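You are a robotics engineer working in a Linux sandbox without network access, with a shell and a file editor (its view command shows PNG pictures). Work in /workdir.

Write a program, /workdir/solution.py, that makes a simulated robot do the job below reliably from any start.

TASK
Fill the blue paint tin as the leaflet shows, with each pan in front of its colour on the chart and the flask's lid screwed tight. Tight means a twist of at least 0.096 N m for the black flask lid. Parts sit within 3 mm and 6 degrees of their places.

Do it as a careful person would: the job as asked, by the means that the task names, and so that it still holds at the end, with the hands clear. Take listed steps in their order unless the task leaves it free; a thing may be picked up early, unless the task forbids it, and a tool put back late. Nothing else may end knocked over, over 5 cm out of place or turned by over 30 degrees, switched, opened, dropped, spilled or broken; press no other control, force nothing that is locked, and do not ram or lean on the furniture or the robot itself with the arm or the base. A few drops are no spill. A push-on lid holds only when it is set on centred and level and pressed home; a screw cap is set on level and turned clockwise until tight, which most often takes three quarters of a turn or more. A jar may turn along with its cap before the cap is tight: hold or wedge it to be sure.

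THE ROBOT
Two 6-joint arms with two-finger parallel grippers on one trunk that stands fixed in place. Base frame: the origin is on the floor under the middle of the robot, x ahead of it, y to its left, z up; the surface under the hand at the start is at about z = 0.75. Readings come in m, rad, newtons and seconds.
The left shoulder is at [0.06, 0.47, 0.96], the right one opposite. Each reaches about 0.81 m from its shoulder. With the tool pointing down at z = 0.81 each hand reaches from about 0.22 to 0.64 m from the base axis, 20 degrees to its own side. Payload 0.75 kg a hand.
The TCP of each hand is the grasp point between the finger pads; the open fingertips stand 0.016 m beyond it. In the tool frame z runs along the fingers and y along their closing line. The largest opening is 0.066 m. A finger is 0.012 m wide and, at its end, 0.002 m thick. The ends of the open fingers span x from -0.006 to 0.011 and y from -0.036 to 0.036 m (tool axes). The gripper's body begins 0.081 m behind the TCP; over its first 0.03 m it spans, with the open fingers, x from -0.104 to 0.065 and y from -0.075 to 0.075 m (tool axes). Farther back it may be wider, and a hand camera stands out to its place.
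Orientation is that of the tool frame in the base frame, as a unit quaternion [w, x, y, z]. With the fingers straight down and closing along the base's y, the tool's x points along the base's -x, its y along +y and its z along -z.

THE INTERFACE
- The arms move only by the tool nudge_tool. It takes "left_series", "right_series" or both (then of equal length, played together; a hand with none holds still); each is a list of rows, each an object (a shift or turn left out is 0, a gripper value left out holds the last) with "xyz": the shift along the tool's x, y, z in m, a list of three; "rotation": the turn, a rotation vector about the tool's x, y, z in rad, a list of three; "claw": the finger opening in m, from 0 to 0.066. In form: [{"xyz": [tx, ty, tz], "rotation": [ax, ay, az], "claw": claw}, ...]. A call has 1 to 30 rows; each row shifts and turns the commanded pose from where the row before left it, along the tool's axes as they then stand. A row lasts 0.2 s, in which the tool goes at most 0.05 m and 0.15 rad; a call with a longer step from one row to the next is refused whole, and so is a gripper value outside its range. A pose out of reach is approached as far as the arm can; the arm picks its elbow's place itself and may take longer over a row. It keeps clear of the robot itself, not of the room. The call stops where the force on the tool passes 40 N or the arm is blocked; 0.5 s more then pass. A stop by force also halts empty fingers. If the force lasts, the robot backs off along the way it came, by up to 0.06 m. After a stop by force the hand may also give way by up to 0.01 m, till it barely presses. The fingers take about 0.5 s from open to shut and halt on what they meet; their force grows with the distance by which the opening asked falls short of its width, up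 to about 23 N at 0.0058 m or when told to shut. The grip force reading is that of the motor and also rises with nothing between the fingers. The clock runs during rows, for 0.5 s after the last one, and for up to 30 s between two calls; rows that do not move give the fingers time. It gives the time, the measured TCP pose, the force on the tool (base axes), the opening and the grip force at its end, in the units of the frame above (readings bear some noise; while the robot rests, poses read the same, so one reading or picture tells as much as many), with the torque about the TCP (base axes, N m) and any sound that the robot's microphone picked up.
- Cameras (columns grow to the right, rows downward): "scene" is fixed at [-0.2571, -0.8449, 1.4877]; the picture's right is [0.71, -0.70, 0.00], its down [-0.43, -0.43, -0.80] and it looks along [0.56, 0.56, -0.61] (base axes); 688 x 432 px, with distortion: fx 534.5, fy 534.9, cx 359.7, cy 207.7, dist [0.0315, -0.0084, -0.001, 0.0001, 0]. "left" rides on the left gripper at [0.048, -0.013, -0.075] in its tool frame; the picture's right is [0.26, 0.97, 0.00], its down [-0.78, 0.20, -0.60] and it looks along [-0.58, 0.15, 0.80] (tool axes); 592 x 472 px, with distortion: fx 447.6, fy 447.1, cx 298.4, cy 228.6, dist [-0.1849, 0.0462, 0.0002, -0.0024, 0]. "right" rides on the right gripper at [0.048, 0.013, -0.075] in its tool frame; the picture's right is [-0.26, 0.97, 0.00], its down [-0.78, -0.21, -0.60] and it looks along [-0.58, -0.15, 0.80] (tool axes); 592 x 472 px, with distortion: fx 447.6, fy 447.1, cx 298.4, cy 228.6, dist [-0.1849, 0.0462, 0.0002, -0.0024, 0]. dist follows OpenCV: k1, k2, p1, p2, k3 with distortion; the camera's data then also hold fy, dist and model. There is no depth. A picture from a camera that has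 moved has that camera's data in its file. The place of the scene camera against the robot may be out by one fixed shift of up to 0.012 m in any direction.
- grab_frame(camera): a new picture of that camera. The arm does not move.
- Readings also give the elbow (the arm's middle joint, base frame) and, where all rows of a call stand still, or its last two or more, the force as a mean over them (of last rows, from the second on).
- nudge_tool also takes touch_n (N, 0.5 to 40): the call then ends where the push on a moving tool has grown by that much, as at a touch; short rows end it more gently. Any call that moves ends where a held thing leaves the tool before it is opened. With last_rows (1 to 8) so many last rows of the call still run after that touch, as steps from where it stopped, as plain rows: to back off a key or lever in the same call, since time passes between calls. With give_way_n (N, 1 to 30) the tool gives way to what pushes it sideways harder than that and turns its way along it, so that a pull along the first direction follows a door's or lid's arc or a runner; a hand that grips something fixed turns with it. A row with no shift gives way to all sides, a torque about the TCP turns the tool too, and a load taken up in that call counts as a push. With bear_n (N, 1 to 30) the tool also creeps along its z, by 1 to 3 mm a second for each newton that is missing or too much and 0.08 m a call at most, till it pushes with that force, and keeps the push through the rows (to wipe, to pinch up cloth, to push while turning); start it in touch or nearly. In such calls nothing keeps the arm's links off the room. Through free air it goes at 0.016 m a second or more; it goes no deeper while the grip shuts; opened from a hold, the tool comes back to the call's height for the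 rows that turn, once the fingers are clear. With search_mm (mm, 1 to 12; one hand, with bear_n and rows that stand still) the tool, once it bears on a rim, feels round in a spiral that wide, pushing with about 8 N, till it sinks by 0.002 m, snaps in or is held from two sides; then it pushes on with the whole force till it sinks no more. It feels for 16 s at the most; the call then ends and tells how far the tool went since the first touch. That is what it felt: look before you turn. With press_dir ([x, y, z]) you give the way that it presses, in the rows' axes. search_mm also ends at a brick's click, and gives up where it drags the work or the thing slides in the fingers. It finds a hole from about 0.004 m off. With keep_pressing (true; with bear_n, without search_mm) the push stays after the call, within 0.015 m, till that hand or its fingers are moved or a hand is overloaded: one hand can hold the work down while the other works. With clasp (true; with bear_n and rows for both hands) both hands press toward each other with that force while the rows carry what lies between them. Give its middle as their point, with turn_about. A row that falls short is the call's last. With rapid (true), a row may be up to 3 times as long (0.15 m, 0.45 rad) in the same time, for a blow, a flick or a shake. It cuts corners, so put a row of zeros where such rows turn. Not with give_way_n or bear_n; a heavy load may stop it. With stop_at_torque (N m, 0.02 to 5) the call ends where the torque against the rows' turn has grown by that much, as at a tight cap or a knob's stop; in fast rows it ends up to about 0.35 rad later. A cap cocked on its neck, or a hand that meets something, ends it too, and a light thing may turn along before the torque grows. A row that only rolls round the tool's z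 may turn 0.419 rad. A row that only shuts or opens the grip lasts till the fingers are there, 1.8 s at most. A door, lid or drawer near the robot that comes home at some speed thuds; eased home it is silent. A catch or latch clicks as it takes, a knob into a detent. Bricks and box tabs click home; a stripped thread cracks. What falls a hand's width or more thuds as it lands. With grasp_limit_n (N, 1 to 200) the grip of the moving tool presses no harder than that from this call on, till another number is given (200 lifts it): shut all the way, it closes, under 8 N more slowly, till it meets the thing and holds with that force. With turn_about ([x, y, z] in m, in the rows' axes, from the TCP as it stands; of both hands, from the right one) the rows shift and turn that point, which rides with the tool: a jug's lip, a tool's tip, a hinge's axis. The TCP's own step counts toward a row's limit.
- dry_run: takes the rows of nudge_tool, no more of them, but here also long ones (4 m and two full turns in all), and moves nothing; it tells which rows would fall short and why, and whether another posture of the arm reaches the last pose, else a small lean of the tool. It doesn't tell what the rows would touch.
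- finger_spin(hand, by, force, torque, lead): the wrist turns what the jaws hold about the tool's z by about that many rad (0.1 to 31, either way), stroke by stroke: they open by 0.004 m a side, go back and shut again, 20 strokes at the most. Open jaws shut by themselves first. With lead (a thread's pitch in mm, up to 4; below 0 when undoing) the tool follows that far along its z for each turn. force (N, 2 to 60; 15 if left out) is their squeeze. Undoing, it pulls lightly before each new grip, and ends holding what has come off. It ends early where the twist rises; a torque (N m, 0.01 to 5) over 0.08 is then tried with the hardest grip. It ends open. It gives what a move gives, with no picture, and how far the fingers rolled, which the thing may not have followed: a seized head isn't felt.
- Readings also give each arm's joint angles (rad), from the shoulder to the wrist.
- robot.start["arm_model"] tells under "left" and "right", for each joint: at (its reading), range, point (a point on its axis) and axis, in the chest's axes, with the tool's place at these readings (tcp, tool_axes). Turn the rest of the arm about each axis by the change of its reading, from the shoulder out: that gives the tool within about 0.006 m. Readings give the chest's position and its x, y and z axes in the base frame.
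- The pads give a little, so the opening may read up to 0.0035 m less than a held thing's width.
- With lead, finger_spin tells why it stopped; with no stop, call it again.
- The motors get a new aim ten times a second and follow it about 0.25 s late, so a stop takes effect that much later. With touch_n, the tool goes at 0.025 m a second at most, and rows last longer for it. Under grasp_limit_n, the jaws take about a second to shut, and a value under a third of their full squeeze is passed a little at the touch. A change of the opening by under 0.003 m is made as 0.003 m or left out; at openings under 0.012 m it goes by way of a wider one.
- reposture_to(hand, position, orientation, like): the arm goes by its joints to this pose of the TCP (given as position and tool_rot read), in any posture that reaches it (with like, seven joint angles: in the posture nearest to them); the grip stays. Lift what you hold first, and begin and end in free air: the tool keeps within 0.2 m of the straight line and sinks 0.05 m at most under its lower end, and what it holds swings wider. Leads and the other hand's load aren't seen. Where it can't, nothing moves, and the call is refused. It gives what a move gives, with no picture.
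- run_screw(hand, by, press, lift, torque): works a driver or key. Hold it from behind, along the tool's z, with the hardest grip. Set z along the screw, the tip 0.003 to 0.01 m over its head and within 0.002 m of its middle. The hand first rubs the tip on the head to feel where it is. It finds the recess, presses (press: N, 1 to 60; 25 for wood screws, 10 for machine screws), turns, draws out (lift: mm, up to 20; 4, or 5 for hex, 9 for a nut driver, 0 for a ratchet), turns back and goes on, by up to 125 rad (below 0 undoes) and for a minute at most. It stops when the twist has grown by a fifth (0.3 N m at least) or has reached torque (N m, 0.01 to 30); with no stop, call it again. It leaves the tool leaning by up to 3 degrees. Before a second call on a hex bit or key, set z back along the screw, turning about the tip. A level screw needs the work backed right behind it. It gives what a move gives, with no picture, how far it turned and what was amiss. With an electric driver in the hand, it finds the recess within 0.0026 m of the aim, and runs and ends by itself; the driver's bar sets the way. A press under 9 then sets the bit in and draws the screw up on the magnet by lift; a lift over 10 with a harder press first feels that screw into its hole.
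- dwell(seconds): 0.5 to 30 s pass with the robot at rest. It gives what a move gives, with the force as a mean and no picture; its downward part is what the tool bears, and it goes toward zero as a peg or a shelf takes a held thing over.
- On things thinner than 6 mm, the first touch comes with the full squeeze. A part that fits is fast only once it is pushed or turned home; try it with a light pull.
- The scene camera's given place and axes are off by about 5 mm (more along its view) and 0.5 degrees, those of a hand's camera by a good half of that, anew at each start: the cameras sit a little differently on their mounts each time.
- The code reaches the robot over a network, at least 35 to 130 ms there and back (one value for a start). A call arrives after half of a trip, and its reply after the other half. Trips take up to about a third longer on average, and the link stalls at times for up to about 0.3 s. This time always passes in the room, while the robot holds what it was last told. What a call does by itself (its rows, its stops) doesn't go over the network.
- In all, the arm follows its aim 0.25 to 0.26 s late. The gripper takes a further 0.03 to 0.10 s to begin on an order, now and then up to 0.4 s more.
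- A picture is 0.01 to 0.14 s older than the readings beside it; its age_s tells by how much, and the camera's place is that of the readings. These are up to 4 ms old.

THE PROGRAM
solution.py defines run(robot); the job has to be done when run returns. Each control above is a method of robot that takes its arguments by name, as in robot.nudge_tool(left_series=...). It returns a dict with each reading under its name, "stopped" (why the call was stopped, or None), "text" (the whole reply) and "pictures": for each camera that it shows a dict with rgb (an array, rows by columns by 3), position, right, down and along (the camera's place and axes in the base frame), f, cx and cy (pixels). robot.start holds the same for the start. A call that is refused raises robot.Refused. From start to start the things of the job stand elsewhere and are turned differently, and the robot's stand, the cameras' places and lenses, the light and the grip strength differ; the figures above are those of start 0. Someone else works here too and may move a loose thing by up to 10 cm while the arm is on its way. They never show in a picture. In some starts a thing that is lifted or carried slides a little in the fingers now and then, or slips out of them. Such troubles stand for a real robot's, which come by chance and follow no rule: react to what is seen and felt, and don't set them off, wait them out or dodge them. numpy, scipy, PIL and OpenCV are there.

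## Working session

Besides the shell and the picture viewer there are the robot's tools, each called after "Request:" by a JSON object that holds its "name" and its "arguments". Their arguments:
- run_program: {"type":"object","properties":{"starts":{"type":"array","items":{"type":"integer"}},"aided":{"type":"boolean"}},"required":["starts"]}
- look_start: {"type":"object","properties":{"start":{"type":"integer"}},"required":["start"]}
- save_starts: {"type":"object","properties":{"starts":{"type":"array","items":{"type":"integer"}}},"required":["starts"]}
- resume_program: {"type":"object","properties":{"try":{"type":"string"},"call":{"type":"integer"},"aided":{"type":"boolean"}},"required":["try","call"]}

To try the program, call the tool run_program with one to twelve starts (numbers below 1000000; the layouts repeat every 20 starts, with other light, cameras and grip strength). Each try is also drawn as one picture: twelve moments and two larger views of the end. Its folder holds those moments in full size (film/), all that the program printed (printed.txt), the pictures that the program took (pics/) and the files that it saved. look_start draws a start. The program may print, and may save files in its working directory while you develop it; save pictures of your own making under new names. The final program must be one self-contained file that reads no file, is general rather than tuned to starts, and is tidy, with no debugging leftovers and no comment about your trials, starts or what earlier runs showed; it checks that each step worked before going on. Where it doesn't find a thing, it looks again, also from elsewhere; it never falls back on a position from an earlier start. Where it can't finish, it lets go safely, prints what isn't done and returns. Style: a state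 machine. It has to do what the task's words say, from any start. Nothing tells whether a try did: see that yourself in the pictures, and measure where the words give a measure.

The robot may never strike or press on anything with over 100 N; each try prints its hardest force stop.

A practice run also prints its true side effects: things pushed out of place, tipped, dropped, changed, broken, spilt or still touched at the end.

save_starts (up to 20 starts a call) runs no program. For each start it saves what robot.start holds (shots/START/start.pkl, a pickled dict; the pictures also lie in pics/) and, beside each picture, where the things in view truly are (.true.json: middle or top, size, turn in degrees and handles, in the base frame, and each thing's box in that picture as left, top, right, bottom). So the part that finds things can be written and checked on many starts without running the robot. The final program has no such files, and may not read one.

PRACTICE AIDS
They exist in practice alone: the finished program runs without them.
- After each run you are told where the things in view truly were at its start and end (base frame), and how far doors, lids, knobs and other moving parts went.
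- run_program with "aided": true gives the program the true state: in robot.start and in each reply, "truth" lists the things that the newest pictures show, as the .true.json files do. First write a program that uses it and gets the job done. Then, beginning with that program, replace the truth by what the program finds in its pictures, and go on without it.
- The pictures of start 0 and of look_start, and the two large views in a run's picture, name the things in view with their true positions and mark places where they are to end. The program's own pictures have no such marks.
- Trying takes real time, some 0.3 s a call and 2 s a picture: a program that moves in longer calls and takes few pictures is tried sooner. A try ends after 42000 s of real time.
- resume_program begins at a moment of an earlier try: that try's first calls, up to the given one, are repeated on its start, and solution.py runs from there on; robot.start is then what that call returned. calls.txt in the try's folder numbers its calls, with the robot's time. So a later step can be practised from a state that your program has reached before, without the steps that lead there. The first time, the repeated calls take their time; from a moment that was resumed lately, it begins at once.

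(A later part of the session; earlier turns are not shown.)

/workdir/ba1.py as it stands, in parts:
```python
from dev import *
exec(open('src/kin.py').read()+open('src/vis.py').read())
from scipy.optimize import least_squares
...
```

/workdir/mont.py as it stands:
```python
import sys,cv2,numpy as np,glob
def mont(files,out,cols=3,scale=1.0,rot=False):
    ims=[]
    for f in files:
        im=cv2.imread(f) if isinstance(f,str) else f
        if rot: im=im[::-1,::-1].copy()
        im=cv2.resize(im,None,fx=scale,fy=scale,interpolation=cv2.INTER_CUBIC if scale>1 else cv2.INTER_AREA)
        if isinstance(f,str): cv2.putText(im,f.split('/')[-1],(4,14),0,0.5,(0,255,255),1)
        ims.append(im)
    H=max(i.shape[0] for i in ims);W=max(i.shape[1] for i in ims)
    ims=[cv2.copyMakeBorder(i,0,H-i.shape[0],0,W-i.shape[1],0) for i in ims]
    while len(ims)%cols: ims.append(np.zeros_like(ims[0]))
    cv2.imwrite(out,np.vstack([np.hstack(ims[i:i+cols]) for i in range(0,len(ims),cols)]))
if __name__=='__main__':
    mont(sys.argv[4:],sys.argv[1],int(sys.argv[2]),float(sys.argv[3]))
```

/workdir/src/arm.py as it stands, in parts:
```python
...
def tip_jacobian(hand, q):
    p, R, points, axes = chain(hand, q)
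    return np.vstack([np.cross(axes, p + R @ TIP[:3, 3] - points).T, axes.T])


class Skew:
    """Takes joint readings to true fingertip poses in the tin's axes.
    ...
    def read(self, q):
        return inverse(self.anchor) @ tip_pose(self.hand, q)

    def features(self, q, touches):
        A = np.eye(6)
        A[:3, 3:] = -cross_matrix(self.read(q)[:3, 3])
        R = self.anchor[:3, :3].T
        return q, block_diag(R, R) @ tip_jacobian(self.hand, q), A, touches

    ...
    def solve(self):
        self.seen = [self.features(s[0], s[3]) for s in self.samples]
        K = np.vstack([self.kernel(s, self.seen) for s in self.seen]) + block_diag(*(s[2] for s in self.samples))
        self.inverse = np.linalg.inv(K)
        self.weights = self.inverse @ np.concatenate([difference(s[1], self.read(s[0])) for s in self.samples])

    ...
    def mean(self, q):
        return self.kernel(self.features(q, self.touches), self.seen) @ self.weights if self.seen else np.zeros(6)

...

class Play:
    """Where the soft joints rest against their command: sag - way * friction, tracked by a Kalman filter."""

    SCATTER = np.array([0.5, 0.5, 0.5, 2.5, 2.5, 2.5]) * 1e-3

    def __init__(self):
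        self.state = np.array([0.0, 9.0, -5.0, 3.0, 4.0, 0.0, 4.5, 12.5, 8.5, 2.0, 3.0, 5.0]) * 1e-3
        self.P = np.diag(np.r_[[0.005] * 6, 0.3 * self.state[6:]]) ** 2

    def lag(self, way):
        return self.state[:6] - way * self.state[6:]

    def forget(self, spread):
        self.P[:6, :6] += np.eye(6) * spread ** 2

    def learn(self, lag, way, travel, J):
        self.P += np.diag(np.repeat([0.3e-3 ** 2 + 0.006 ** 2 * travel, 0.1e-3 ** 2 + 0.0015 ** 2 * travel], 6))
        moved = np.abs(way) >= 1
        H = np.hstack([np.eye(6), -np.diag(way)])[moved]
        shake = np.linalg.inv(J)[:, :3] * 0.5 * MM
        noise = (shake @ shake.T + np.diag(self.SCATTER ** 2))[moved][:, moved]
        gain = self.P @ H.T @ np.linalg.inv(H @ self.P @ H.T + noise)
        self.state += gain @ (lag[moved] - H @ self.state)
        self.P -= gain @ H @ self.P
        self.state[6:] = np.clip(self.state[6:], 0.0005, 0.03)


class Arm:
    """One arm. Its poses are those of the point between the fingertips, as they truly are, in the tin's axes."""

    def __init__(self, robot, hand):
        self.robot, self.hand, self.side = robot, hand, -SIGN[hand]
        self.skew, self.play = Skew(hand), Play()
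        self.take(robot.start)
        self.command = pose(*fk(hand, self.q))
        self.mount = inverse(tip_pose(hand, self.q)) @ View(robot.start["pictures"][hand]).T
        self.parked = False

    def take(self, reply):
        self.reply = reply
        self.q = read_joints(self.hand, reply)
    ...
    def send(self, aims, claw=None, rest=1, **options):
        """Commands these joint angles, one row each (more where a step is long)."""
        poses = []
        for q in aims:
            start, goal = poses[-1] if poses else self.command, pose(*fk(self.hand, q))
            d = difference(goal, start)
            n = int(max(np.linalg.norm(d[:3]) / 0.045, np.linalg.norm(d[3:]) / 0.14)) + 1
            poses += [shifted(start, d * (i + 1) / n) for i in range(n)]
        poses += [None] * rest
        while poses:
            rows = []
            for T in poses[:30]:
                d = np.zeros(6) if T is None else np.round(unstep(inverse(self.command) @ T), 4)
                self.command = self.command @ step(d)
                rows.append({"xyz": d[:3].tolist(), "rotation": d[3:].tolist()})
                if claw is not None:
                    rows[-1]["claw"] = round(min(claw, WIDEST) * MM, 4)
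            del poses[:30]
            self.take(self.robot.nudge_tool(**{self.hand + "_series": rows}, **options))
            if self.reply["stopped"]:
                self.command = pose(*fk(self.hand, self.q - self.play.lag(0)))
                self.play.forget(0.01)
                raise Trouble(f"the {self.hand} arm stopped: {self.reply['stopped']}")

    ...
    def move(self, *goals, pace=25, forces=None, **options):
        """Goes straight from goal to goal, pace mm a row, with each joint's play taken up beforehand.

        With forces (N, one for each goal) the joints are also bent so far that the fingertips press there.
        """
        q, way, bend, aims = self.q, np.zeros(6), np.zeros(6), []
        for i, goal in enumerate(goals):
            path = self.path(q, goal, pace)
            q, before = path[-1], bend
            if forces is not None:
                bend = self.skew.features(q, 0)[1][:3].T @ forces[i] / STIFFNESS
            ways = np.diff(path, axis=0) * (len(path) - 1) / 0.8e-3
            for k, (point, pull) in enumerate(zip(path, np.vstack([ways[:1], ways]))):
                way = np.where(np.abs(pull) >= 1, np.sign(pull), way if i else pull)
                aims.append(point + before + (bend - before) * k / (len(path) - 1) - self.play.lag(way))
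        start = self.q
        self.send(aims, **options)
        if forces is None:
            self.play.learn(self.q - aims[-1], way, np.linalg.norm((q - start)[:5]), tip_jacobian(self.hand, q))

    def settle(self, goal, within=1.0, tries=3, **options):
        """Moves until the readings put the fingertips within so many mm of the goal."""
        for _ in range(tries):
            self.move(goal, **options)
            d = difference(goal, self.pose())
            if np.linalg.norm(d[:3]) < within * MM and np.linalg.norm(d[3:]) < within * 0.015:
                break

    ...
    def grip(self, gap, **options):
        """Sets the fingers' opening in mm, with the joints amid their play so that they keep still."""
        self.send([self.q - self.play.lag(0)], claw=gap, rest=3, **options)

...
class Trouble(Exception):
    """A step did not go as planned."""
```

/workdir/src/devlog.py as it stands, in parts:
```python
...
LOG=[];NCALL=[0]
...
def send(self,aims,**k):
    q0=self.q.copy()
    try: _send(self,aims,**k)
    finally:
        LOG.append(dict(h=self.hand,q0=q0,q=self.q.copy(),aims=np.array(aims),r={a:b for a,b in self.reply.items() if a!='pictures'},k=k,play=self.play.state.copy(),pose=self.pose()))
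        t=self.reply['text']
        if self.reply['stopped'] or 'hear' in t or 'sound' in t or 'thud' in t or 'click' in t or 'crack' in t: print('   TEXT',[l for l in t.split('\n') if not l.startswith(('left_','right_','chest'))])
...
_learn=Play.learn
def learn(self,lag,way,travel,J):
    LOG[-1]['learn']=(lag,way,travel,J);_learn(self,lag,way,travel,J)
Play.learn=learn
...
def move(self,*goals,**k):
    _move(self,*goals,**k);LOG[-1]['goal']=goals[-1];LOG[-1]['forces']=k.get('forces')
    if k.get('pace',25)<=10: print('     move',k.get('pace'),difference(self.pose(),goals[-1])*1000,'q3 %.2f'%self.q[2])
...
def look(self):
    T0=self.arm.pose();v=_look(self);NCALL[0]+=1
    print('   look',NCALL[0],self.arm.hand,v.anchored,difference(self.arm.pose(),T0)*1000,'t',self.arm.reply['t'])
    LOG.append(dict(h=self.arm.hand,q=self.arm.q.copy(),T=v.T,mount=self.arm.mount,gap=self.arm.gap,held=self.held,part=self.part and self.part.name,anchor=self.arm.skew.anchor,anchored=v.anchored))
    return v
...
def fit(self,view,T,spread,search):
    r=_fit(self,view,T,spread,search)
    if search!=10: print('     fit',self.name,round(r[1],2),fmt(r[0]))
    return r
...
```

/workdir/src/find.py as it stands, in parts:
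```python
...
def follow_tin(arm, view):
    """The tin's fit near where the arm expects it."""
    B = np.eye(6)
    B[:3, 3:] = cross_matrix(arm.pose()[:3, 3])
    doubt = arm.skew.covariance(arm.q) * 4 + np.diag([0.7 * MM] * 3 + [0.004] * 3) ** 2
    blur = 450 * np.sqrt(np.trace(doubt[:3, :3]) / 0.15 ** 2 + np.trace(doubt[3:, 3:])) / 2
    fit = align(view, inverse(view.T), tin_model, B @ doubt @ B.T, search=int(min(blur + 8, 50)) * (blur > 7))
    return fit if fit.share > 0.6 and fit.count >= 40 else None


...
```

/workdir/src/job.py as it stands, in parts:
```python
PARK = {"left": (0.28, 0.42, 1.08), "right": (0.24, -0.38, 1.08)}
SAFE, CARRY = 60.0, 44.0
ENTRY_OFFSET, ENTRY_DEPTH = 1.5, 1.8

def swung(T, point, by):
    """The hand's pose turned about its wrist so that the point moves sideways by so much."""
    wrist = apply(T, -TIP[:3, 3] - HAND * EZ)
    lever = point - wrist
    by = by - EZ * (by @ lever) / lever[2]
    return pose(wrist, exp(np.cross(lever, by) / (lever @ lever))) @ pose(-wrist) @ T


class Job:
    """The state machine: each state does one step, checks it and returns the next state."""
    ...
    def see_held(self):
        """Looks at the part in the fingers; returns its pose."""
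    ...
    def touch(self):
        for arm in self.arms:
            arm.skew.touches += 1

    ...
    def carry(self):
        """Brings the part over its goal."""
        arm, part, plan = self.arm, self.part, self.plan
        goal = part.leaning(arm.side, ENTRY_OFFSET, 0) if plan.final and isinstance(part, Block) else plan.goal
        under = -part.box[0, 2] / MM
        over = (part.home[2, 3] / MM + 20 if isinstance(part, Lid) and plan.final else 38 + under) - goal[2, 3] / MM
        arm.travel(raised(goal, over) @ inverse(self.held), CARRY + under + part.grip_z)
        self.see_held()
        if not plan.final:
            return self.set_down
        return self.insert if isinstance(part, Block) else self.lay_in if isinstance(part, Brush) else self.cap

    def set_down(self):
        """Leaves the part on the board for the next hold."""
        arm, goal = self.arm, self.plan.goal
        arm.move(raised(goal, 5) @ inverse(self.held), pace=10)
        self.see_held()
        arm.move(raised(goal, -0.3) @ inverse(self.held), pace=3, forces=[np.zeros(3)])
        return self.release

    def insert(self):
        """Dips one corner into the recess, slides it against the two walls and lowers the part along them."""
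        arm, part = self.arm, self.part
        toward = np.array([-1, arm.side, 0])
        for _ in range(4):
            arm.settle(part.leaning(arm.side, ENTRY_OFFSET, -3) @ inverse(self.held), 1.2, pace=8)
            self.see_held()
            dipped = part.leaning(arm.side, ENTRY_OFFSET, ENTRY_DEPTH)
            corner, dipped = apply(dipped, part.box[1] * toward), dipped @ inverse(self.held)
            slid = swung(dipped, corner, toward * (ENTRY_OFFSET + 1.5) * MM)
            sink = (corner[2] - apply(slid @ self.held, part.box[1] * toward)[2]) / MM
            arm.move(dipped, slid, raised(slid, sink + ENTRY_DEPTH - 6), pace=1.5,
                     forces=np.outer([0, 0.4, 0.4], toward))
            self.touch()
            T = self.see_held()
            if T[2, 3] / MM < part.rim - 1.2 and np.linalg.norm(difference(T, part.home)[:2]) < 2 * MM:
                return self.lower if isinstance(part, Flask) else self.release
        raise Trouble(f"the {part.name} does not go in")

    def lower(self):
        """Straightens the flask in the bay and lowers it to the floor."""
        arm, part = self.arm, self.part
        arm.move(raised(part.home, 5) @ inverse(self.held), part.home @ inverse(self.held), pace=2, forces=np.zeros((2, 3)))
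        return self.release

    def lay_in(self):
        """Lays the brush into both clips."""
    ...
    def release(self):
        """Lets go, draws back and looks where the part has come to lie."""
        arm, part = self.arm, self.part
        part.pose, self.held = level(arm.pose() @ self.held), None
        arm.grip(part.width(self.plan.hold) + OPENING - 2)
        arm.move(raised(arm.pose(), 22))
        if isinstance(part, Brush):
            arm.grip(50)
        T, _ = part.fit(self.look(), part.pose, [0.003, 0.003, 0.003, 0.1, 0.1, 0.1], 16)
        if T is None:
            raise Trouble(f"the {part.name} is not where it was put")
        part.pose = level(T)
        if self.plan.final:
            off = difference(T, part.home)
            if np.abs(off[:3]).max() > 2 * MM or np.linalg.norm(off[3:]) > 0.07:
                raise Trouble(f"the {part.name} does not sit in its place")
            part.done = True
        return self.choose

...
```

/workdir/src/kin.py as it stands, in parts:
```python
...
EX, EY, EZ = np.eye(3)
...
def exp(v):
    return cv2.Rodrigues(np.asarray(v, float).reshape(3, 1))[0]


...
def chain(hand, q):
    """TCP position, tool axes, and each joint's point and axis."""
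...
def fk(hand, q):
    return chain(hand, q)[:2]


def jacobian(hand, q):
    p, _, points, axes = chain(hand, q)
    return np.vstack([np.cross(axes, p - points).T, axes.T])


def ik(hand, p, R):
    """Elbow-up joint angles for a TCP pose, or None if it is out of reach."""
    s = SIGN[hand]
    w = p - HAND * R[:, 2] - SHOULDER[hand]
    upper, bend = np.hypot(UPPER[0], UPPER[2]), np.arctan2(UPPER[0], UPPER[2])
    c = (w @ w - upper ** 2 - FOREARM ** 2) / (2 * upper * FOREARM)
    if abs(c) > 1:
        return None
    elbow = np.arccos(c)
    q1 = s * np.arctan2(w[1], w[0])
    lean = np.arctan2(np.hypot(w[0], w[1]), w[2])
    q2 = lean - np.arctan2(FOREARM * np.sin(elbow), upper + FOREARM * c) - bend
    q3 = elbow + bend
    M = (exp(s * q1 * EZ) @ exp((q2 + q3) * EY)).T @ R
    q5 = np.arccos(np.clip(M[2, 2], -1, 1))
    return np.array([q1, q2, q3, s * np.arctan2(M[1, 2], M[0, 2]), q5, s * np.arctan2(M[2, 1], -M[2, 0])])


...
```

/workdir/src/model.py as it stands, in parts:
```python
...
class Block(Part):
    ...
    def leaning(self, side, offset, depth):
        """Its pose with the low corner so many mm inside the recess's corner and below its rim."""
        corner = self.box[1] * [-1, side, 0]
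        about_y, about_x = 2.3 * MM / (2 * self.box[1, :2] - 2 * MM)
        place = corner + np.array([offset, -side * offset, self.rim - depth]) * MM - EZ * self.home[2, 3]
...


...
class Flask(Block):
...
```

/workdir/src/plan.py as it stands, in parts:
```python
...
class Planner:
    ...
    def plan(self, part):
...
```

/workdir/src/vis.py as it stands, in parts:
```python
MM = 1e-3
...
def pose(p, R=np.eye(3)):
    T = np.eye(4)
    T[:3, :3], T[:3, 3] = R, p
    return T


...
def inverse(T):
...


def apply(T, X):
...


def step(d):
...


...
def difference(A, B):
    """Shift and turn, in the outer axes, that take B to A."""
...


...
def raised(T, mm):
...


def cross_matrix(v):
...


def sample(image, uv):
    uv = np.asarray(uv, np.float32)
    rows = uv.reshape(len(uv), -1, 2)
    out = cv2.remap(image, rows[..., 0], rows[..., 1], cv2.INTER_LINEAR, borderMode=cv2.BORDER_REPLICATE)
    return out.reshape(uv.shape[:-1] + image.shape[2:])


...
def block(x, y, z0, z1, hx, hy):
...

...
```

```bash
cd /workdir && cp -r src old/src_v1 && python3 - <<'E'
import re
p='src/kin.py';s=open(p).read()
s=s.replace('''def ik(hand, p, R):''','''def gravity(hand, q):
    """Roughly the torque, in N m, that the arm's weight puts on each joint."""
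    _, R, points, axes = chain(hand, q)
    masses = ((0.7, points[1:3].mean(0), 2), (0.6, points[2:5:2].mean(0), 3), (0.9, points[4] + 0.09 * R[:, 2], 6))
    return sum(-9.81 * kg * np.cross(axes, at - points)[:, 2] * (np.arange(6) < joints) for kg, at, joints in masses)


def ik(hand, p, R):''')
open(p,'w').write(s)
p='src/vis.py';s=open(p).read()
s=s.replace('''def sample(image, uv):''','''def lever(p):
    """Takes a small shift and turn about the origin to the same motion about the point p."""
    return np.block([[np.eye(3), -cross_matrix(p)], [np.zeros((3, 3)), np.eye(3)]])


def sample(image, uv):''')
open(p,'w').write(s)
p='src/arm.py';s=open(p).read()
a=s.index('class Play:');b=s.index('class Arm:')
s=s[:a]+'''class Play:
    """Where the soft joints rest against their command: they sag with their load and trail by their friction.

    A Kalman filter tracks the error of the commanded pose as reckoned, and for each joint its sag,
    its friction and how that grows with the load.
    """

    SHAKE = np.diag(np.repeat([0.6 * MM, 0.0018], 3)) ** 2
    SCATTER = np.diag([1.0, 1.8, 1.1, 1.2, 1.2, 1.2]) ** 2 * 1e-6
    DRIFT = np.diag(np.repeat([0.03 * MM, 0.00025], 3)) ** 2

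    def __init__(self, hand):
        self.hand = hand
        self.state = np.ravel([[0, 2.8, 3, 10, 6, 0], [4.8, 2, 5, 1, 1.3, 4], [0, 1.45, 0.8, 0, 0, 0]]) * 1e-3
        spread = np.ravel([[0] * 6, [0, 0.7, 1, 8, 8, 0], [1.5, 1.5, 2, 1, 1, 1.5], [0, 0.4, 0.4, 0, 0, 0]]) * 1e-3
        self.P = np.diag(spread ** 2)

    def terms(self, q, way):
        load = gravity(self.hand, q)
        return np.hstack([np.diag(load), -np.eye(6) * way, -np.diag(way * np.abs(load))])

    def lag(self, q, way=0):
        return self.terms(q, way) @ self.state

    def restart(self, q, spread):
        """The commanded pose as guessed from the readings alone, good to so many rad at each joint."""
        p, R = fk(self.hand, q - self.lag(q))
        B = lever(-p) @ jacobian(self.hand, q) * spread
        self.P = block_diag(B @ B.T, self.P[6:, 6:])
        return pose(p, R)

    def learn(self, aim, q, way):
        """Takes in where the joints came to rest; returns the correction of the commanded pose."""
        p, moved = fk(self.hand, aim)[0], np.abs(way) >= 1
        to_joints = np.linalg.inv(jacobian(self.hand, aim))
        self.P[:6, :6] += lever(-p) @ self.DRIFT @ lever(-p).T
        H = np.hstack([to_joints @ lever(p), self.terms(q, way)])[moved]
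        S = H @ self.P @ H.T + (to_joints @ self.SHAKE @ to_joints.T + self.SCATTER)[moved][:, moved]
        miss = (q - aim - self.lag(q, way))[moved]
        gain = self.P @ H.T @ np.linalg.inv(S * max(1, miss @ np.linalg.solve(S, miss) / 30))
        self.P -= gain @ H @ self.P
        change = gain @ miss
        self.state += change[6:]
        self.state[6:] = np.maximum(self.state[6:], 0)
        return step(change[:6])


'''+s[b:]
s=s.replace('''        A = np.eye(6)
        A[:3, 3:] = -cross_matrix(self.read(q)[:3, 3])
        R = self.anchor[:3, :3].T
        return q, block_diag(R, R) @ tip_jacobian(self.hand, q), A, touches''','''        R = self.anchor[:3, :3].T
        return q, block_diag(R, R) @ tip_jacobian(self.hand, q), lever(self.read(q)[:3, 3]), touches''')
s=s.replace("Skew(hand), Play()","Skew(hand), Play(hand)")
s=s.replace('''        self.command = pose(*fk(hand, self.q))
''','''        self.command = self.play.restart(self.q, 0.004)
''')
s=s.replace('''                self.command = pose(*fk(self.hand, self.q - self.play.lag(0)))
                self.play.forget(0.01)
''','''                self.command = self.play.restart(self.q, 0.012)
''')
s=s.replace("- self.play.lag(way))","- self.play.lag(point, way))")
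s=s.replace('''        start = self.q
        self.send(aims, **options)
        if forces is None:
            self.play.learn(self.q - aims[-1], way, np.linalg.norm((q - start)[:5]), tip_jacobian(self.hand, q))''','''        self.send(aims, **options)
        if forces is None:
            self.command = self.play.learn(aims[-1], self.q, way) @ self.command''')
s=s.replace("self.q - self.play.lag(0)","self.q - self.play.lag(self.q)")
open(p,'w').write(s)
p='src/find.py';s=open(p).read()
s=s.replace('''    B = np.eye(6)
    B[:3, 3:] = cross_matrix(arm.pose()[:3, 3])
''','''    B = lever(-arm.pose()[:3, 3])
''')
open(p,'w').write(s)
p='src/job.py';s=open(p).read()
s=s.replace('''            B = np.eye(6)
            B[:3, 3:] = -cross_matrix(T[:3, 3])
''','''            B = lever(T[:3, 3])
''')
s=s.replace('''    lever = point - wrist
    by = by - EZ * (by @ lever) / lever[2]
    return pose(wrist, exp(np.cross(lever, by) / (lever @ lever))) @ pose(-wrist) @ T''','''    spoke = point - wrist
    by = by - EZ * (by @ spoke) / spoke[2]
    return pose(wrist, exp(np.cross(spoke, by) / (spoke @ spoke))) @ pose(-wrist) @ T''')
s=s.replace('''SAFE, CARRY = 60.0, 44.0
ENTRY_OFFSET, ENTRY_DEPTH = 1.5, 1.8''','''SAFE, CARRY = 60.0, 47.0
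ENTRY_OFFSET = 1.8
NO_FORCE = np.zeros((1, 3))''')
a=s.index('    def insert(self):');b=s.index('    def lower(self):')
s=s[:a]+'''    def insert(self):
        """Dips one corner into the recess, slides it against the two walls and lowers the part along them."""
        arm, part = self.arm, self.part
        toward = np.array([-1, arm.side, 0])
        low = part.box[1] * toward
        nook = apply(part.leaning(arm.side, 0, 0), low)
        for _ in range(5):
            arm.settle(part.leaning(arm.side, ENTRY_OFFSET, -3) @ inverse(self.held), 1.5, pace=8)
            self.see_held()
            for depth in (2.0, 3.5):
                arm.move(part.leaning(arm.side, ENTRY_OFFSET, depth) @ inverse(self.held), pace=2, forces=NO_FORCE)
                corner = apply(arm.pose() @ self.held, low)
                if corner[2] < nook[2] - 0.8 * MM:
                    break
            else:
                continue
            slid = swung(arm.pose(), corner, nook - corner + toward * 1.3 * MM)
            sunk = raised(slid, (nook - apply(slid @ self.held, low))[2] / MM - 6.5)
            arm.move(slid, sunk, pace=1.5, forces=np.outer([0.3, 0.3], toward))
            self.touch()
            T = self.see_held()
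            if T[2, 3] / MM < part.rim - 0.6 and np.linalg.norm(difference(T, part.home)[:2]) < 2 * MM:
                return self.lower if isinstance(part, Flask) else self.release
        raise Trouble(f"the {part.name} does not go in")

'''+s[b:]
s=s.replace("forces=[np.zeros(3)]","forces=NO_FORCE")
s=s.replace('''        arm.move(raised(arm.pose(), 22))
        if isinstance(part, Brush):
            arm.grip(50)
        T, _ = part.fit(self.look(), part.pose, [0.003, 0.003, 0.003, 0.1, 0.1, 0.1], 16)''','''        arm.move(raised(arm.pose(), 42 if isinstance(part, Brush) else 22))
        if isinstance(part, Brush):
            arm.grip(42)
        lean = 0.1 if isinstance(part, Block) else 0.015
        T, _ = part.fit(self.look(), part.pose, [0.003, 0.003, 0.003, lean, lean, 0.1], 16)''')
s=s.replace("(part.home[2, 3] / MM + 20 if isinstance(part, Lid) and plan.final else 38 + under)","(part.home[2, 3] / MM + 22 if isinstance(part, Lid) and plan.final else 39 + under)")
open(p,'w').write(s)
p='src/devlog.py';s=open(p).read()
s=s.replace('''def learn(self,lag,way,travel,J):
    LOG[-1]['learn']=(lag,way,travel,J);_learn(self,lag,way,travel,J)''','''def learn(self,aim,q,way):
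    LOG[-1]['learn']=(q-aim,way,0,tip_jacobian(self.hand,q));E=_learn(self,aim,q,way);LOG[-1]['E']=E;return E''')
open(p,'w').write(s)
E
cat > src/only.py <<'E'

_choose=Job.choose
def choose(self):
    self.parts.sort(key=lambda p:not isinstance(p,(Flask,Lid)))
    if self.parts[1].done: return self.finish
    return _choose(self)
Job.choose=choose
E
cat > src/expcap.py <<'E'

def cap(self):
    arm,part=self.arm,self.part
    goal=self.plan.goal
    arm.settle(raised(goal,Flask.MOUTH-25+3)@inverse(self.held),0.9,pace=8)
    self.see_held()
    arm.settle(raised(goal,Flask.MOUTH-25+2)@inverse(self.held),0.9,pace=8)
    self.see_held()
    arm.move(raised(goal,1)@inverse(self.held),pace=2,forces=NO_FORCE)
    self.see_held()
    return None
Job.cap=cap
E
./build.sh kin vis model arm find plan job devlog only expcap
```

```text
1467 solution.py
```

Request:
{"name": "run_program", "arguments": {"starts": [2], "aided": true}}

```text
start 2: the program ran to its end; ended at 103 s after 70 calls; force stops 0; side effects: flask lid is still touched; picture: runs/013_start2/film.png
truly, at the start (base frame, m): yellow paint pan middle [0.383, -0.175, 0.762], turned -85.0 degrees; orange paint pan middle [0.443, 0.215, 0.762], turned -97.0 degrees; red paint pan middle [0.443, -0.115, 0.762], turned -87.0 degrees; purple paint pan middle [0.383, 0.275, 0.762], turned -90.0 degrees; blue paint pan middle [0.383, -0.115, 0.762], turned -94.0 degrees; teal paint pan middle [0.443, 0.275, 0.762], turned -82.0 degrees; green paint pan middle [0.368, 0.197, 0.762], turned 58.0 degrees; brown paint pan middle [0.443, -0.175, 0.762], turned -84.0 degrees; red travel brush middle [0.517, 0.258, 0.77], turned -32.0 degrees; square water flask middle [0.517, -0.125,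 0.774], turned -90.0 degrees; black flask lid middle [0.517, -0.195, 0.763], turned -90.0 degrees; blue paint tin middle [0.402, 0.05, 0.769], turned -90.0 degrees; paint parts board middle [0.455, 0.05, 0.761], turned -90.0 degrees; paint tin lid middle [0.506, 0.05, 0.762], turned to 180.0 degrees (shut 0.0, open 180.0); paint rag middle [0.683, 0.122, 0.759], its own corners [[0.762, 0.178, 0.754], [0.776, 0.094, 0.753], [0.624, 0.027, 0.753], [0.599, 0.191, 0.754]], 80% lying open
truly, at the end (base frame, m): yellow paint pan middle [0.383, -0.175, 0.762], turned -85.0 degrees; orange paint pan middle [0.443, 0.215, 0.762], turned -97.0 degrees; red paint pan middle [0.443, -0.115, 0.762], turned -87.0 degrees; purple paint pan middle [0.383, 0.275, 0.762], turned -90.0 degrees; blue paint pan middle [0.383, -0.115, 0.762], turned -94.0 degrees; teal paint pan middle [0.443, 0.275, 0.762], turned -82.0 degrees; green paint pan middle [0.368, 0.197, 0.762], turned 58.0 degrees; brown paint pan middle [0.443, -0.175, 0.762], turned -84.0 degrees; red travel brush middle [0.517, 0.258, 0.77], turned 2.0 degrees; square water flask middle [0.401, -0.044, 0.779], turned 0.0 degrees; black flask lid middle [0.401, -0.044, 0.799], turned -90.0 degrees; blue paint tin middle [0.401, 0.049, 0.769], turned -90.0 degrees; paint parts board middle [0.455, 0.05, 0.761], turned -90.0 degrees; paint tin lid middle [0.505, 0.048, 0.762], turned to 180.0 degrees (shut 0.0, open 180.0); watercolour block middle [0.69, -0.065, 0.754], turned -90.0 degrees; paint rag middle [0.683, 0.122, 0.759], its own corners [[0.762, 0.178, 0.754], [0.776, 0.094, 0.753], [0.624, 0.027, 0.753], [0.599, 0.191, 0.754]], 80% lying open
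truly, parts that move: paint tin lid turns from 0 (shut) to 180 (open) degrees: 180 at the start, 180 to 180 on the way, 180 at the end
    move 2 [-0.7 -0.6  0.2 -4.8  2.2 -3.7] q3 1.25
     move 1.5 [ 0.9  1.6  4.7  6.6 -4.8 -0.4] q3 1.25
   look 14 right True [0.2 0.  0.  0.  0.  0.8] t 66.2
     fit flask 0.71 [ -0.  -92.3  16.7   3.7  -3.7  -0.5]
     move 8 [-0.1  0.2 -0.4 -0.2 -0.1  0.7] q3 1.24
   look 15 right True [-0.2  0.2  0.   0.1  0.1 -0.2] t 67.7
     fit flask 0.73 [  1.2 -90.8  21.6   3.6  -3.6   0.7]
     move 2 [-0.7 -0.2 -0.2 -3.8  2.3 -1. ] q3 1.25
     move 1.5 [ 1.5  1.8  4.3  9.1 -7.1 -2.8] q3 1.25
   look 16 right True [0.1 0.  0.  0.1 0.  0.2] t 72.0
     fit flask 0.74 [  0.4 -92.   16.2   3.6  -3.7  -0.4]
     move 8 [ 0.1  0.  -1.2 -2.1  1.3  3.1] q3 1.25
   look 17 right True [ 0.1  0.2  0.   0.1 -0.1 -0.1] t 73.5
     fit flask 0.71 [  1.9 -91.2  20.9   3.4  -3.8   0.6]
     move 2 [-0.2 -0.9 -1.6 -3.5  0.2 -0.8] q3 1.26
     move 1.5 [ 1.4  1.4  3.3  6.9 -5.9  0.8] q3 1.26
   look 18 right True [ 0.5  0.4  0.   0.1 -0.1  0.9] t 77.7
     fit flask 0.65 [  0.4 -91.8  15.2   4.   -3.2   0.1]
LOWER flask
     move 2 [ 0.2  0.9  2.3  5.2 -2.2 -4.9] q3 1.13
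RELEASE flask
   look 19 right True [ 0.3 -0.5  0.   0.5  1.4 -1.5] t 83.0
     fit flask 0.73 [  0.2 -92.9   3.7  -0.4  -0.5  -0.4]
PLAN flask lid right cost 0.0 tilt 0 final
PICK flask lid
   look 20 right True [ 0.  -1.1 -0.3 -2.8  1.3 -1.7] t 86.3
     fit flask lid 0.98 [ 116.1 -244.1   -0.8   -0.    -0.    -0.1]
     seen [('flask lid', [116, -244, -1]), ('brown pan', [42, -224, 0])]
     move 10 [ 0.6 -0.5  1.5 -5.5 -1.8 -1.6] q3 1.17
   look 21 right False [0. 0. 0. 0. 0. 0.] t 88.3
     fit flask lid 0.98 [ 116.3 -244.    -1.5   -0.1   -0.2   -0.1]
     move 10 [-1.   0.2  0.6 -1.9  2.6  3.3] q3 1.17
     gap 26.9 held [ 0.   0.3 -0.7  0.3 -0.6 -0.2]
CARRY flask lid
   look 22 right True [ 0.1  0.1 -0.3 -0.5 -0.3  0.6] t 94.7
     fit flask lid 0.91 [ -0.6 -92.   49.9  -2.1  -0.7   0.2]
     move 8 [-0.1  0.4 -1.1 -3.7 -3.5 -0.1] q3 1.06
     move 8 [-0.4  0.2 -0.8 -2.8 -3.5 -0.3] q3 1.07
     move 8 [-0.1  1.3  2.   2.1  0.9  1.7] q3 1.06
   look 23 right True [ 0.  -0.1  0.  -0.2  0.  -0.1] t 98.6
     fit flask lid 0.91 [ -0.1 -91.5  46.    0.1  -0.1   0.1]
     move 8 [-0.6  0.6 -0.2 -1.  -0.6  3.4] q3 1.06
   look 24 right True [ 0.  -0.  -0.   0.1  0.2 -0.2] t 100.1
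     fit flask lid 0.93 [ -0.6 -92.1  42.7   0.2  -0.    0.2]
     move 2 [0.3 0.3 4.  1.1 0.8 1.2] q3 1.06
   look 25 right True [ 0.2 -0.   0.1 -0.  -0.1  0.6] t 102.8
     fit flask lid 0.87 [  0.6 -92.7  34.6   0.1  -0.4   0.1]
```

```bash
cd /workdir && cat runs/013_start2/printed.txt && cat runs/013_start2/calls.txt | tail -40 && ls runs/013_start2/pics | tail -30
```

```text
PREPARE None
LOCATE_TIN None
   look 1 left True [-409.   -60.2   -4.3  -39.   -32.5   15.2] t 12.9
   look 2 left True [ 2.3  1.6  2.6 -3.9 -2.1  7. ] t 15.9
     anchor [413.4  52.8 770.6   0.    0.   -0.9]
SURVEY None
   look 3 left True [ 2.1  0.6  1.7 -5.5 -1.5  5.7] t 18.4
     seen [('orange pan', [40, 165, 2]), ('purple pan', [-19, 225, -2]), ('teal pan', [42, 226, -4]), ('green pan', [-34, 147, 0]), ('brush', [114, 208, 16])]
   look 4 right True [ -0.4  18.2   1.3  -1.9  -0.4 -22.4] t 29.2
     seen [('orange pan', [42, 167, -1])]
   look 5 right True [ 0.5  1.1  0.7 -4.5 -2.5 -1.6] t 32.2
     seen [('yellow pan', [-19, -225, 2]), ('red pan', [41, -165, -1]), ('blue pan', [-19, -165, -2]), ('brown pan', [42, -226, -4]), ('flask', [116, -175, 0]), ('flask lid', [114, -245, 1])]
PLAN flask right cost 0.3 tilt 5 final
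PICK flask
   look 6 right False [0. 0. 0. 0. 0. 0.] t 35.4
     fit flask 0.98 [ 113.5 -174.     0.5    0.3   -0.1  -90.1]
     seen [('flask', [114, -174, 1]), ('flask lid', [114, -245, -2])]
     move 10 [ 0.4 -0.3 -0.7 -0.2 -0.8  4.6] q3 0.96
   look 7 right False [0. 0. 0. 0. 0. 0.] t 37.6
     fit flask 0.92 [ 114.5 -173.8    0.4    0.8   -0.4  -90.3]
     move 10 [ 2.   1.3  0.5  1.2 -5.4  1.8] q3 0.95
     move 10 [-0.6 -0.8 -1.6 -2.8 -0.2  0.8] q3 0.97
     move 10 [ 0.4 -0.2  1.2 -2.3 -1.  -0.5] q3 0.96
     gap 34.7 held [-0.  -0.4 -1.2 -0.1  0.1  0. ]
CARRY flask
   look 8 right True [ 0.4  0.3 -0.1  1.9  0.7 -0.6] t 48.3
     fit flask 0.76 [  2.4 -91.8  37.9   4.7  -5.    0.1]
INSERT flask
     move 8 [-0.7  0.   0.1  1.4  0.7  1. ] q3 1.26
   look 9 right True [-0.  -0.1 -0.2 -0.9  0.6  0. ] t 50.2
     fit flask 0.71 [  1.2 -91.   22.    4.2  -4.2   0.1]
     move 2 [-0.2  0.6 -0.2 -0.1 -2.6  0.8] q3 1.25
     move 1.5 [ 1.6  1.6  4.4  8.6 -5.9 -3.7] q3 1.25
   look 10 right True [-0.   0.1  0.1  0.1  0.1  0.3] t 54.5
     fit flask 0.71 [  0.2 -92.2  16.5   3.5  -3.5   0. ]
     move 8 [-0.5 -0.2 -0.3 -1.7  3.7 -2.2] q3 1.24
   look 11 right True [-0.1  0.1  0.1  0.1 -0.   0.4] t 56.0
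     fit flask 0.71 [  1.2 -91.2  21.7   3.7  -3.8   0.2]
     move 2 [-1.  -0.6 -0.8 -4.8  1.   2.6] q3 1.25
     move 1.5 [ 1.1  1.4  4.5  5.4 -4.5 -0.2] q3 1.25
   look 12 right True [ 0.4  0.3  0.   0.1 -0.  -0.1] t 60.2
     fit flask 0.7 [ -0.1 -92.1  16.4   3.5  -3.2  -0.2]
     move 8 [ 0.4 -0.3  0.4 -0.5 -0.5  0.2] q3 1.25
   look 13 right True [-0.1 -0.1 -0.  -0.1  0.2  0.1] t 61.7
     fit flask 0.74 [  2.2 -91.6  22.3   3.6  -4.1   0.5]
     move 2 [-0.7 -0.6  0.2 -4.8  2.2 -3.7] q3 1.25
     move 1.5 [ 0.9  1.6  4.7  6.6 -4.8 -0.4] q3 1.25
   look 14 right True [0.2 0.  0.  0.  0.  0.8] t 66.2
     fit flask 0.71 [ -0.  -92.3  16.7   3.7  -3.7  -0.5]
     move 8 [-0.1  0.2 -0.4 -0.2 -0.1  0.7] q3 1.24
   look 15 right True [-0.2  0.2  0.   0.1  0.1 -0.2] t 67.7
     fit flask 0.73 [  1.2 -90.8  21.6   3.6  -3.6   0.7]
     move 2 [-0.7 -0.2 -0.2 -3.8  2.3 -1. ] q3 1.25
     move 1.5 [ 1.5  1.8  4.3  9.1 -7.1 -2.8] q3 1.25
   look 16 right True [0.1 0.  0.  0.1 0.  0.2] t 72.0
     fit flask 0.74 [  0.4 -92.   16.2   3.6  -3.7  -0.4]
     move 8 [ 0.1  0.  -1.2 -2.1  1.3  3.1] q3 1.25
   look 17 right True [ 0.1  0.2  0.   0.1 -0.1 -0.1] t 73.5
     fit flask 0.71 [  1.9 -91.2  20.9   3.4  -3.8   0.6]
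     move 2 [-0.2 -0.9 -1.6 -3.5  0.2 -0.8] q3 1.26
     move 1.5 [ 1.4  1.4  3.3  6.9 -5.9  0.8] q3 1.26
   look 18 right True [ 0.5  0.4  0.   0.1 -0.1  0.9] t 77.7
     fit flask 0.65 [  0.4 -91.8  15.2   4.   -3.2   0.1]
LOWER flask
     move 2 [ 0.2  0.9  2.3  5.2 -2.2 -4.9] q3 1.13
RELEASE flask
   look 19 right True [ 0.3 -0.5  0.   0.5  1.4 -1.5] t 83.0
     fit flask 0.73 [  0.2 -92.9   3.7  -0.4  -0.5  -0.4]
PLAN flask lid right cost 0.0 tilt 0 final
PICK flask lid
   look 20 right True [ 0.  -1.1 -0.3 -2.8  1.3 -1.7] t 86.3
     fit flask lid 0.98 [ 116.1 -244.1   -0.8   -0.    -0.    -0.1]
     seen [('flask lid', [116, -244, -1]), ('brown pan', [42, -224, 0])]
     move 10 [ 0.6 -0.5  1.5 -5.5 -1.8 -1.6] q3 1.17
   look 21 right False [0. 0. 0. 0. 0. 0.] t 88.3
     fit flask lid 0.98 [ 116.3 -244.    -1.5   -0.1   -0.2   -0.1]
     move 10 [-1.   0.2  0.6 -1.9  2.6  3.3] q3 1.17
     gap 26.9 held [ 0.   0.3 -0.7  0.3 -0.6 -0.2]
CARRY flask lid
   look 22 right True [ 0.1  0.1 -0.3 -0.5 -0.3  0.6] t 94.7
     fit flask lid 0.91 [ -0.6 -92.   49.9  -2.1  -0.7   0.2]
     move 8 [-0.1  0.4 -1.1 -3.7 -3.5 -0.1] q3 1.06
     move 8 [-0.4  0.2 -0.8 -2.8 -3.5 -0.3] q3 1.07
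     move 8 [-0.1  1.3  2.   2.1  0.9  1.7] q3 1.06
   look 23 right True [ 0.  -0.1  0.  -0.2  0.  -0.1] t 98.6
     fit flask lid 0.91 [ -0.1 -91.5  46.    0.1  -0.1   0.1]
     move 8 [-0.6  0.6 -0.2 -1.  -0.6  3.4] q3 1.06
   look 24 right True [ 0.  -0.  -0.   0.1  0.2 -0.2] t 100.1
     fit flask lid 0.93 [ -0.6 -92.1  42.7   0.2  -0.    0.2]
     move 2 [0.3 0.3 4.  1.1 0.8 1.2] q3 1.06
   look 25 right True [ 0.2 -0.   0.1 -0.  -0.1  0.6] t 102.8
     fit flask lid 0.87 [  0.6 -92.7  34.6   0.1  -0.4   0.1]
31 56.0 s nudge_tool
32 56.2 s grab_frame
33 57.9 s nudge_tool
34 60.2 s nudge_tool
35 60.3 s grab_frame
36 61.7 s nudge_tool
37 61.8 s grab_frame
38 63.6 s nudge_tool
39 66.2 s nudge_tool
40 66.3 s grab_frame
41 67.7 s nudge_tool
42 67.8 s grab_frame
43 69.6 s nudge_tool
44 72.0 s nudge_tool
45 72.2 s grab_frame
46 73.5 s nudge_tool
47 73.7 s grab_frame
48 75.2 s nudge_tool
49 77.7 s nudge_tool
50 77.8 s grab_frame
51 80.4 s nudge_tool
52 81.8 s nudge_tool
53 83.0 s nudge_tool
54 83.2 s grab_frame
55 86.3 s nudge_tool
56 86.4 s grab_frame
57 88.3 s nudge_tool
58 88.4 s grab_frame
59 90.0 s nudge_tool
60 91.5 s nudge_tool
61 94.7 s nudge_tool
62 94.8 s grab_frame
63 96.2 s nudge_tool
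64 97.4 s nudge_tool
65 98.6 s nudge_tool
66 98.7 s grab_frame
67 100.1 s nudge_tool
68 100.2 s grab_frame
69 102.8 s nudge_tool
70 102.9 s grab_frame
041_right.json
041_right.png
045_right.json
045_right.png
047_right.json
047_right.png
051_right.json
051_right.png
053_right.json
053_right.png
057_right.json
057_right.png
059_right.json
059_right.png
063_right.json
063_right.png
068_right.json
068_right.png
070_right.json
070_right.png
073_right.json
073_right.png
078_right.json
078_right.png
082_right.json
082_right.png
085_right.json
085_right.png
087_right.json
087_right.png
```

```bash
cd /workdir && cd runs/013_start2/pics && ls *.png | tr '\n' ' '; cd /workdir; P=runs/013_start2/pics; python3 mont.py v/a.png 3 0.85 $P/029_right.png $P/063_right.png $P/068_right.png $P/078_right.png $P/085_right.png $P/087_right.png
```

```text
000_left.png 000_right.png 000_scene.png 007_left.png 009_left.png 012_left.png 017_right.png 020_right.png 022_right.png 025_right.png 033_right.png 035_right.png 039_right.png 041_right.png 045_right.png 047_right.png 051_right.png 053_right.png 057_right.png 059_right.png 063_right.png 068_right.png 070_right.png 073_right.png 078_right.png 082_right.png 085_right.png 087_right.png [ WARN:0@0.011] global loadsave.cpp:275 findDecoder imread_('runs/013_start2/pics/029_right.png'): can't open/read file: check file path/integrity
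Traceback (most recent call last):
  File "/workdir/mont.py", line 15, in <module>
    mont(sys.argv[4:],sys.argv[1],int(sys.argv[2]),float(sys.argv[3]))
    ~~~~^^^^^^^^^^^^^^^^^^^^^^^^^^^^^^^^^^^^^^^^^^^^^^^^^^^^^^^^^^^^^^
  File "/workdir/mont.py", line 7, in mont
    im=cv2.resize(im,None,fx=scale,fy=scale,interpolation=cv2.INTER_CUBIC if scale>1 else cv2.INTER_AREA)
cv2.error: OpenCV(4.12.0) /io/opencv/modules/imgproc/src/resize.cpp:4208: error: (-215:Assertion failed) !ssize.empty() in function 'resize'
```

View /workdir/v/a.png

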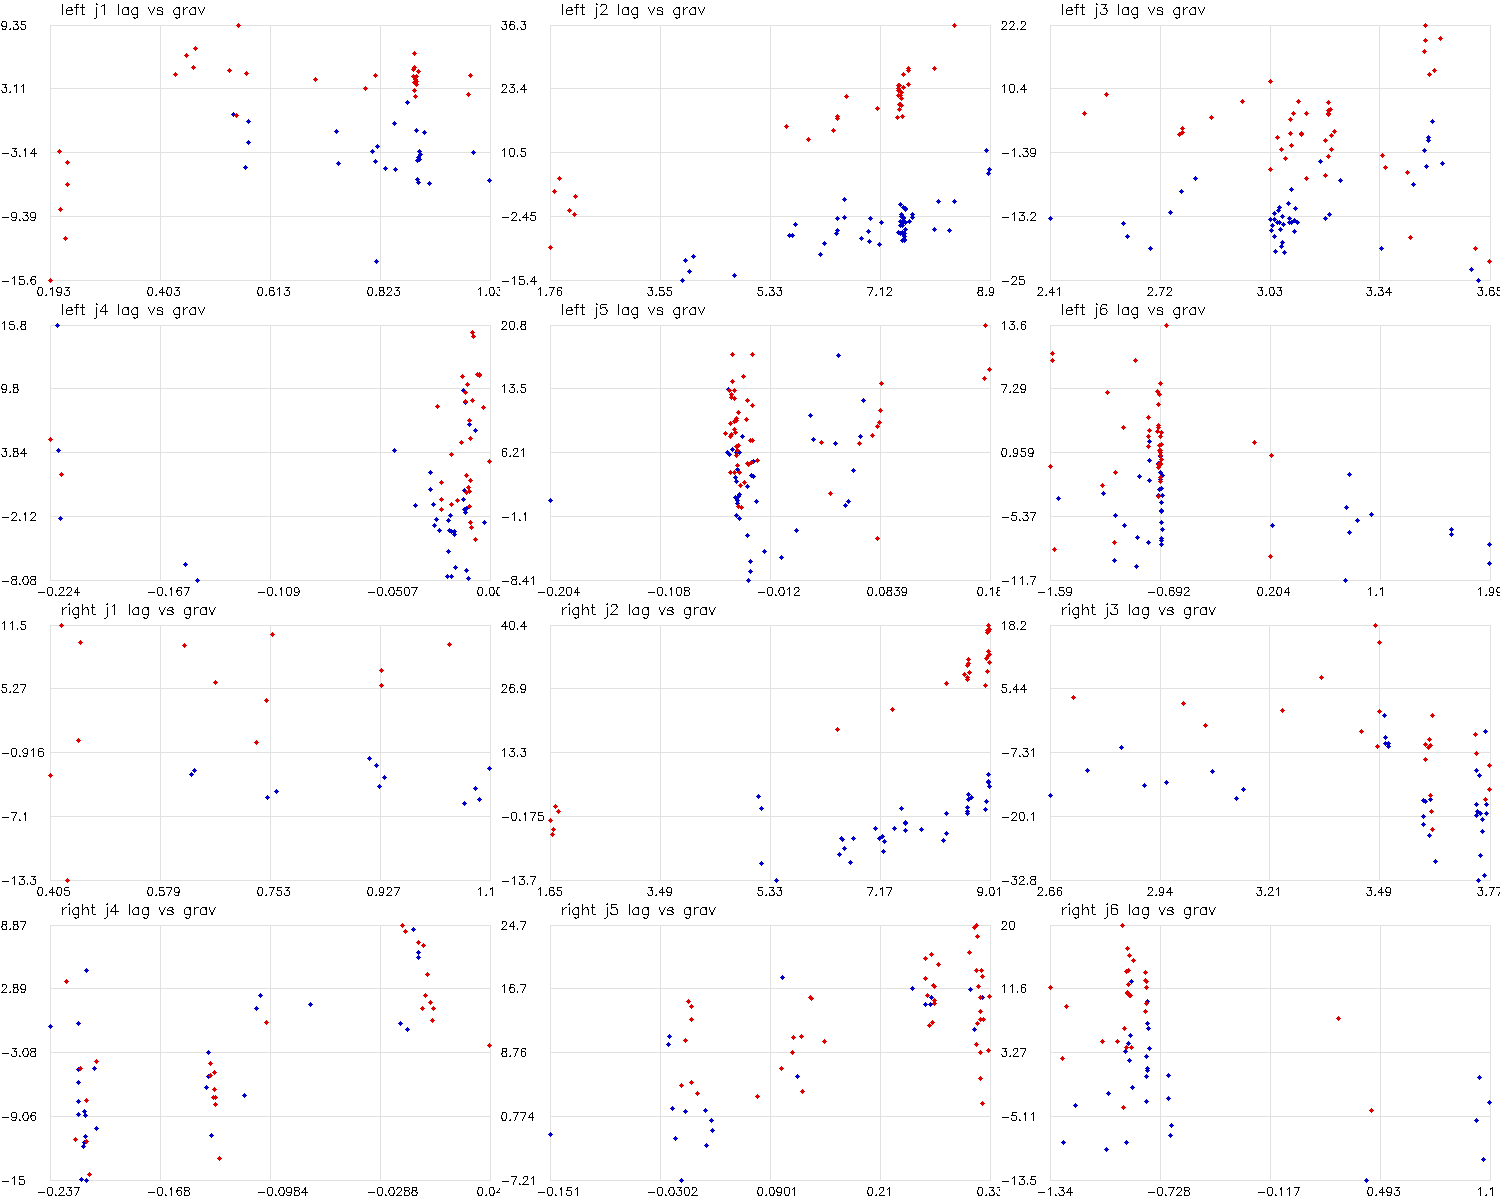

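```bash
cd /workdir; P=runs/013_start2/pics; python3 mont.py v/b.png 3 0.85 $P/035_right.png $P/039_right.png $P/068_right.png $P/078_right.png $P/085_right.png $P/087_right.png
```

```text
(no output)
```

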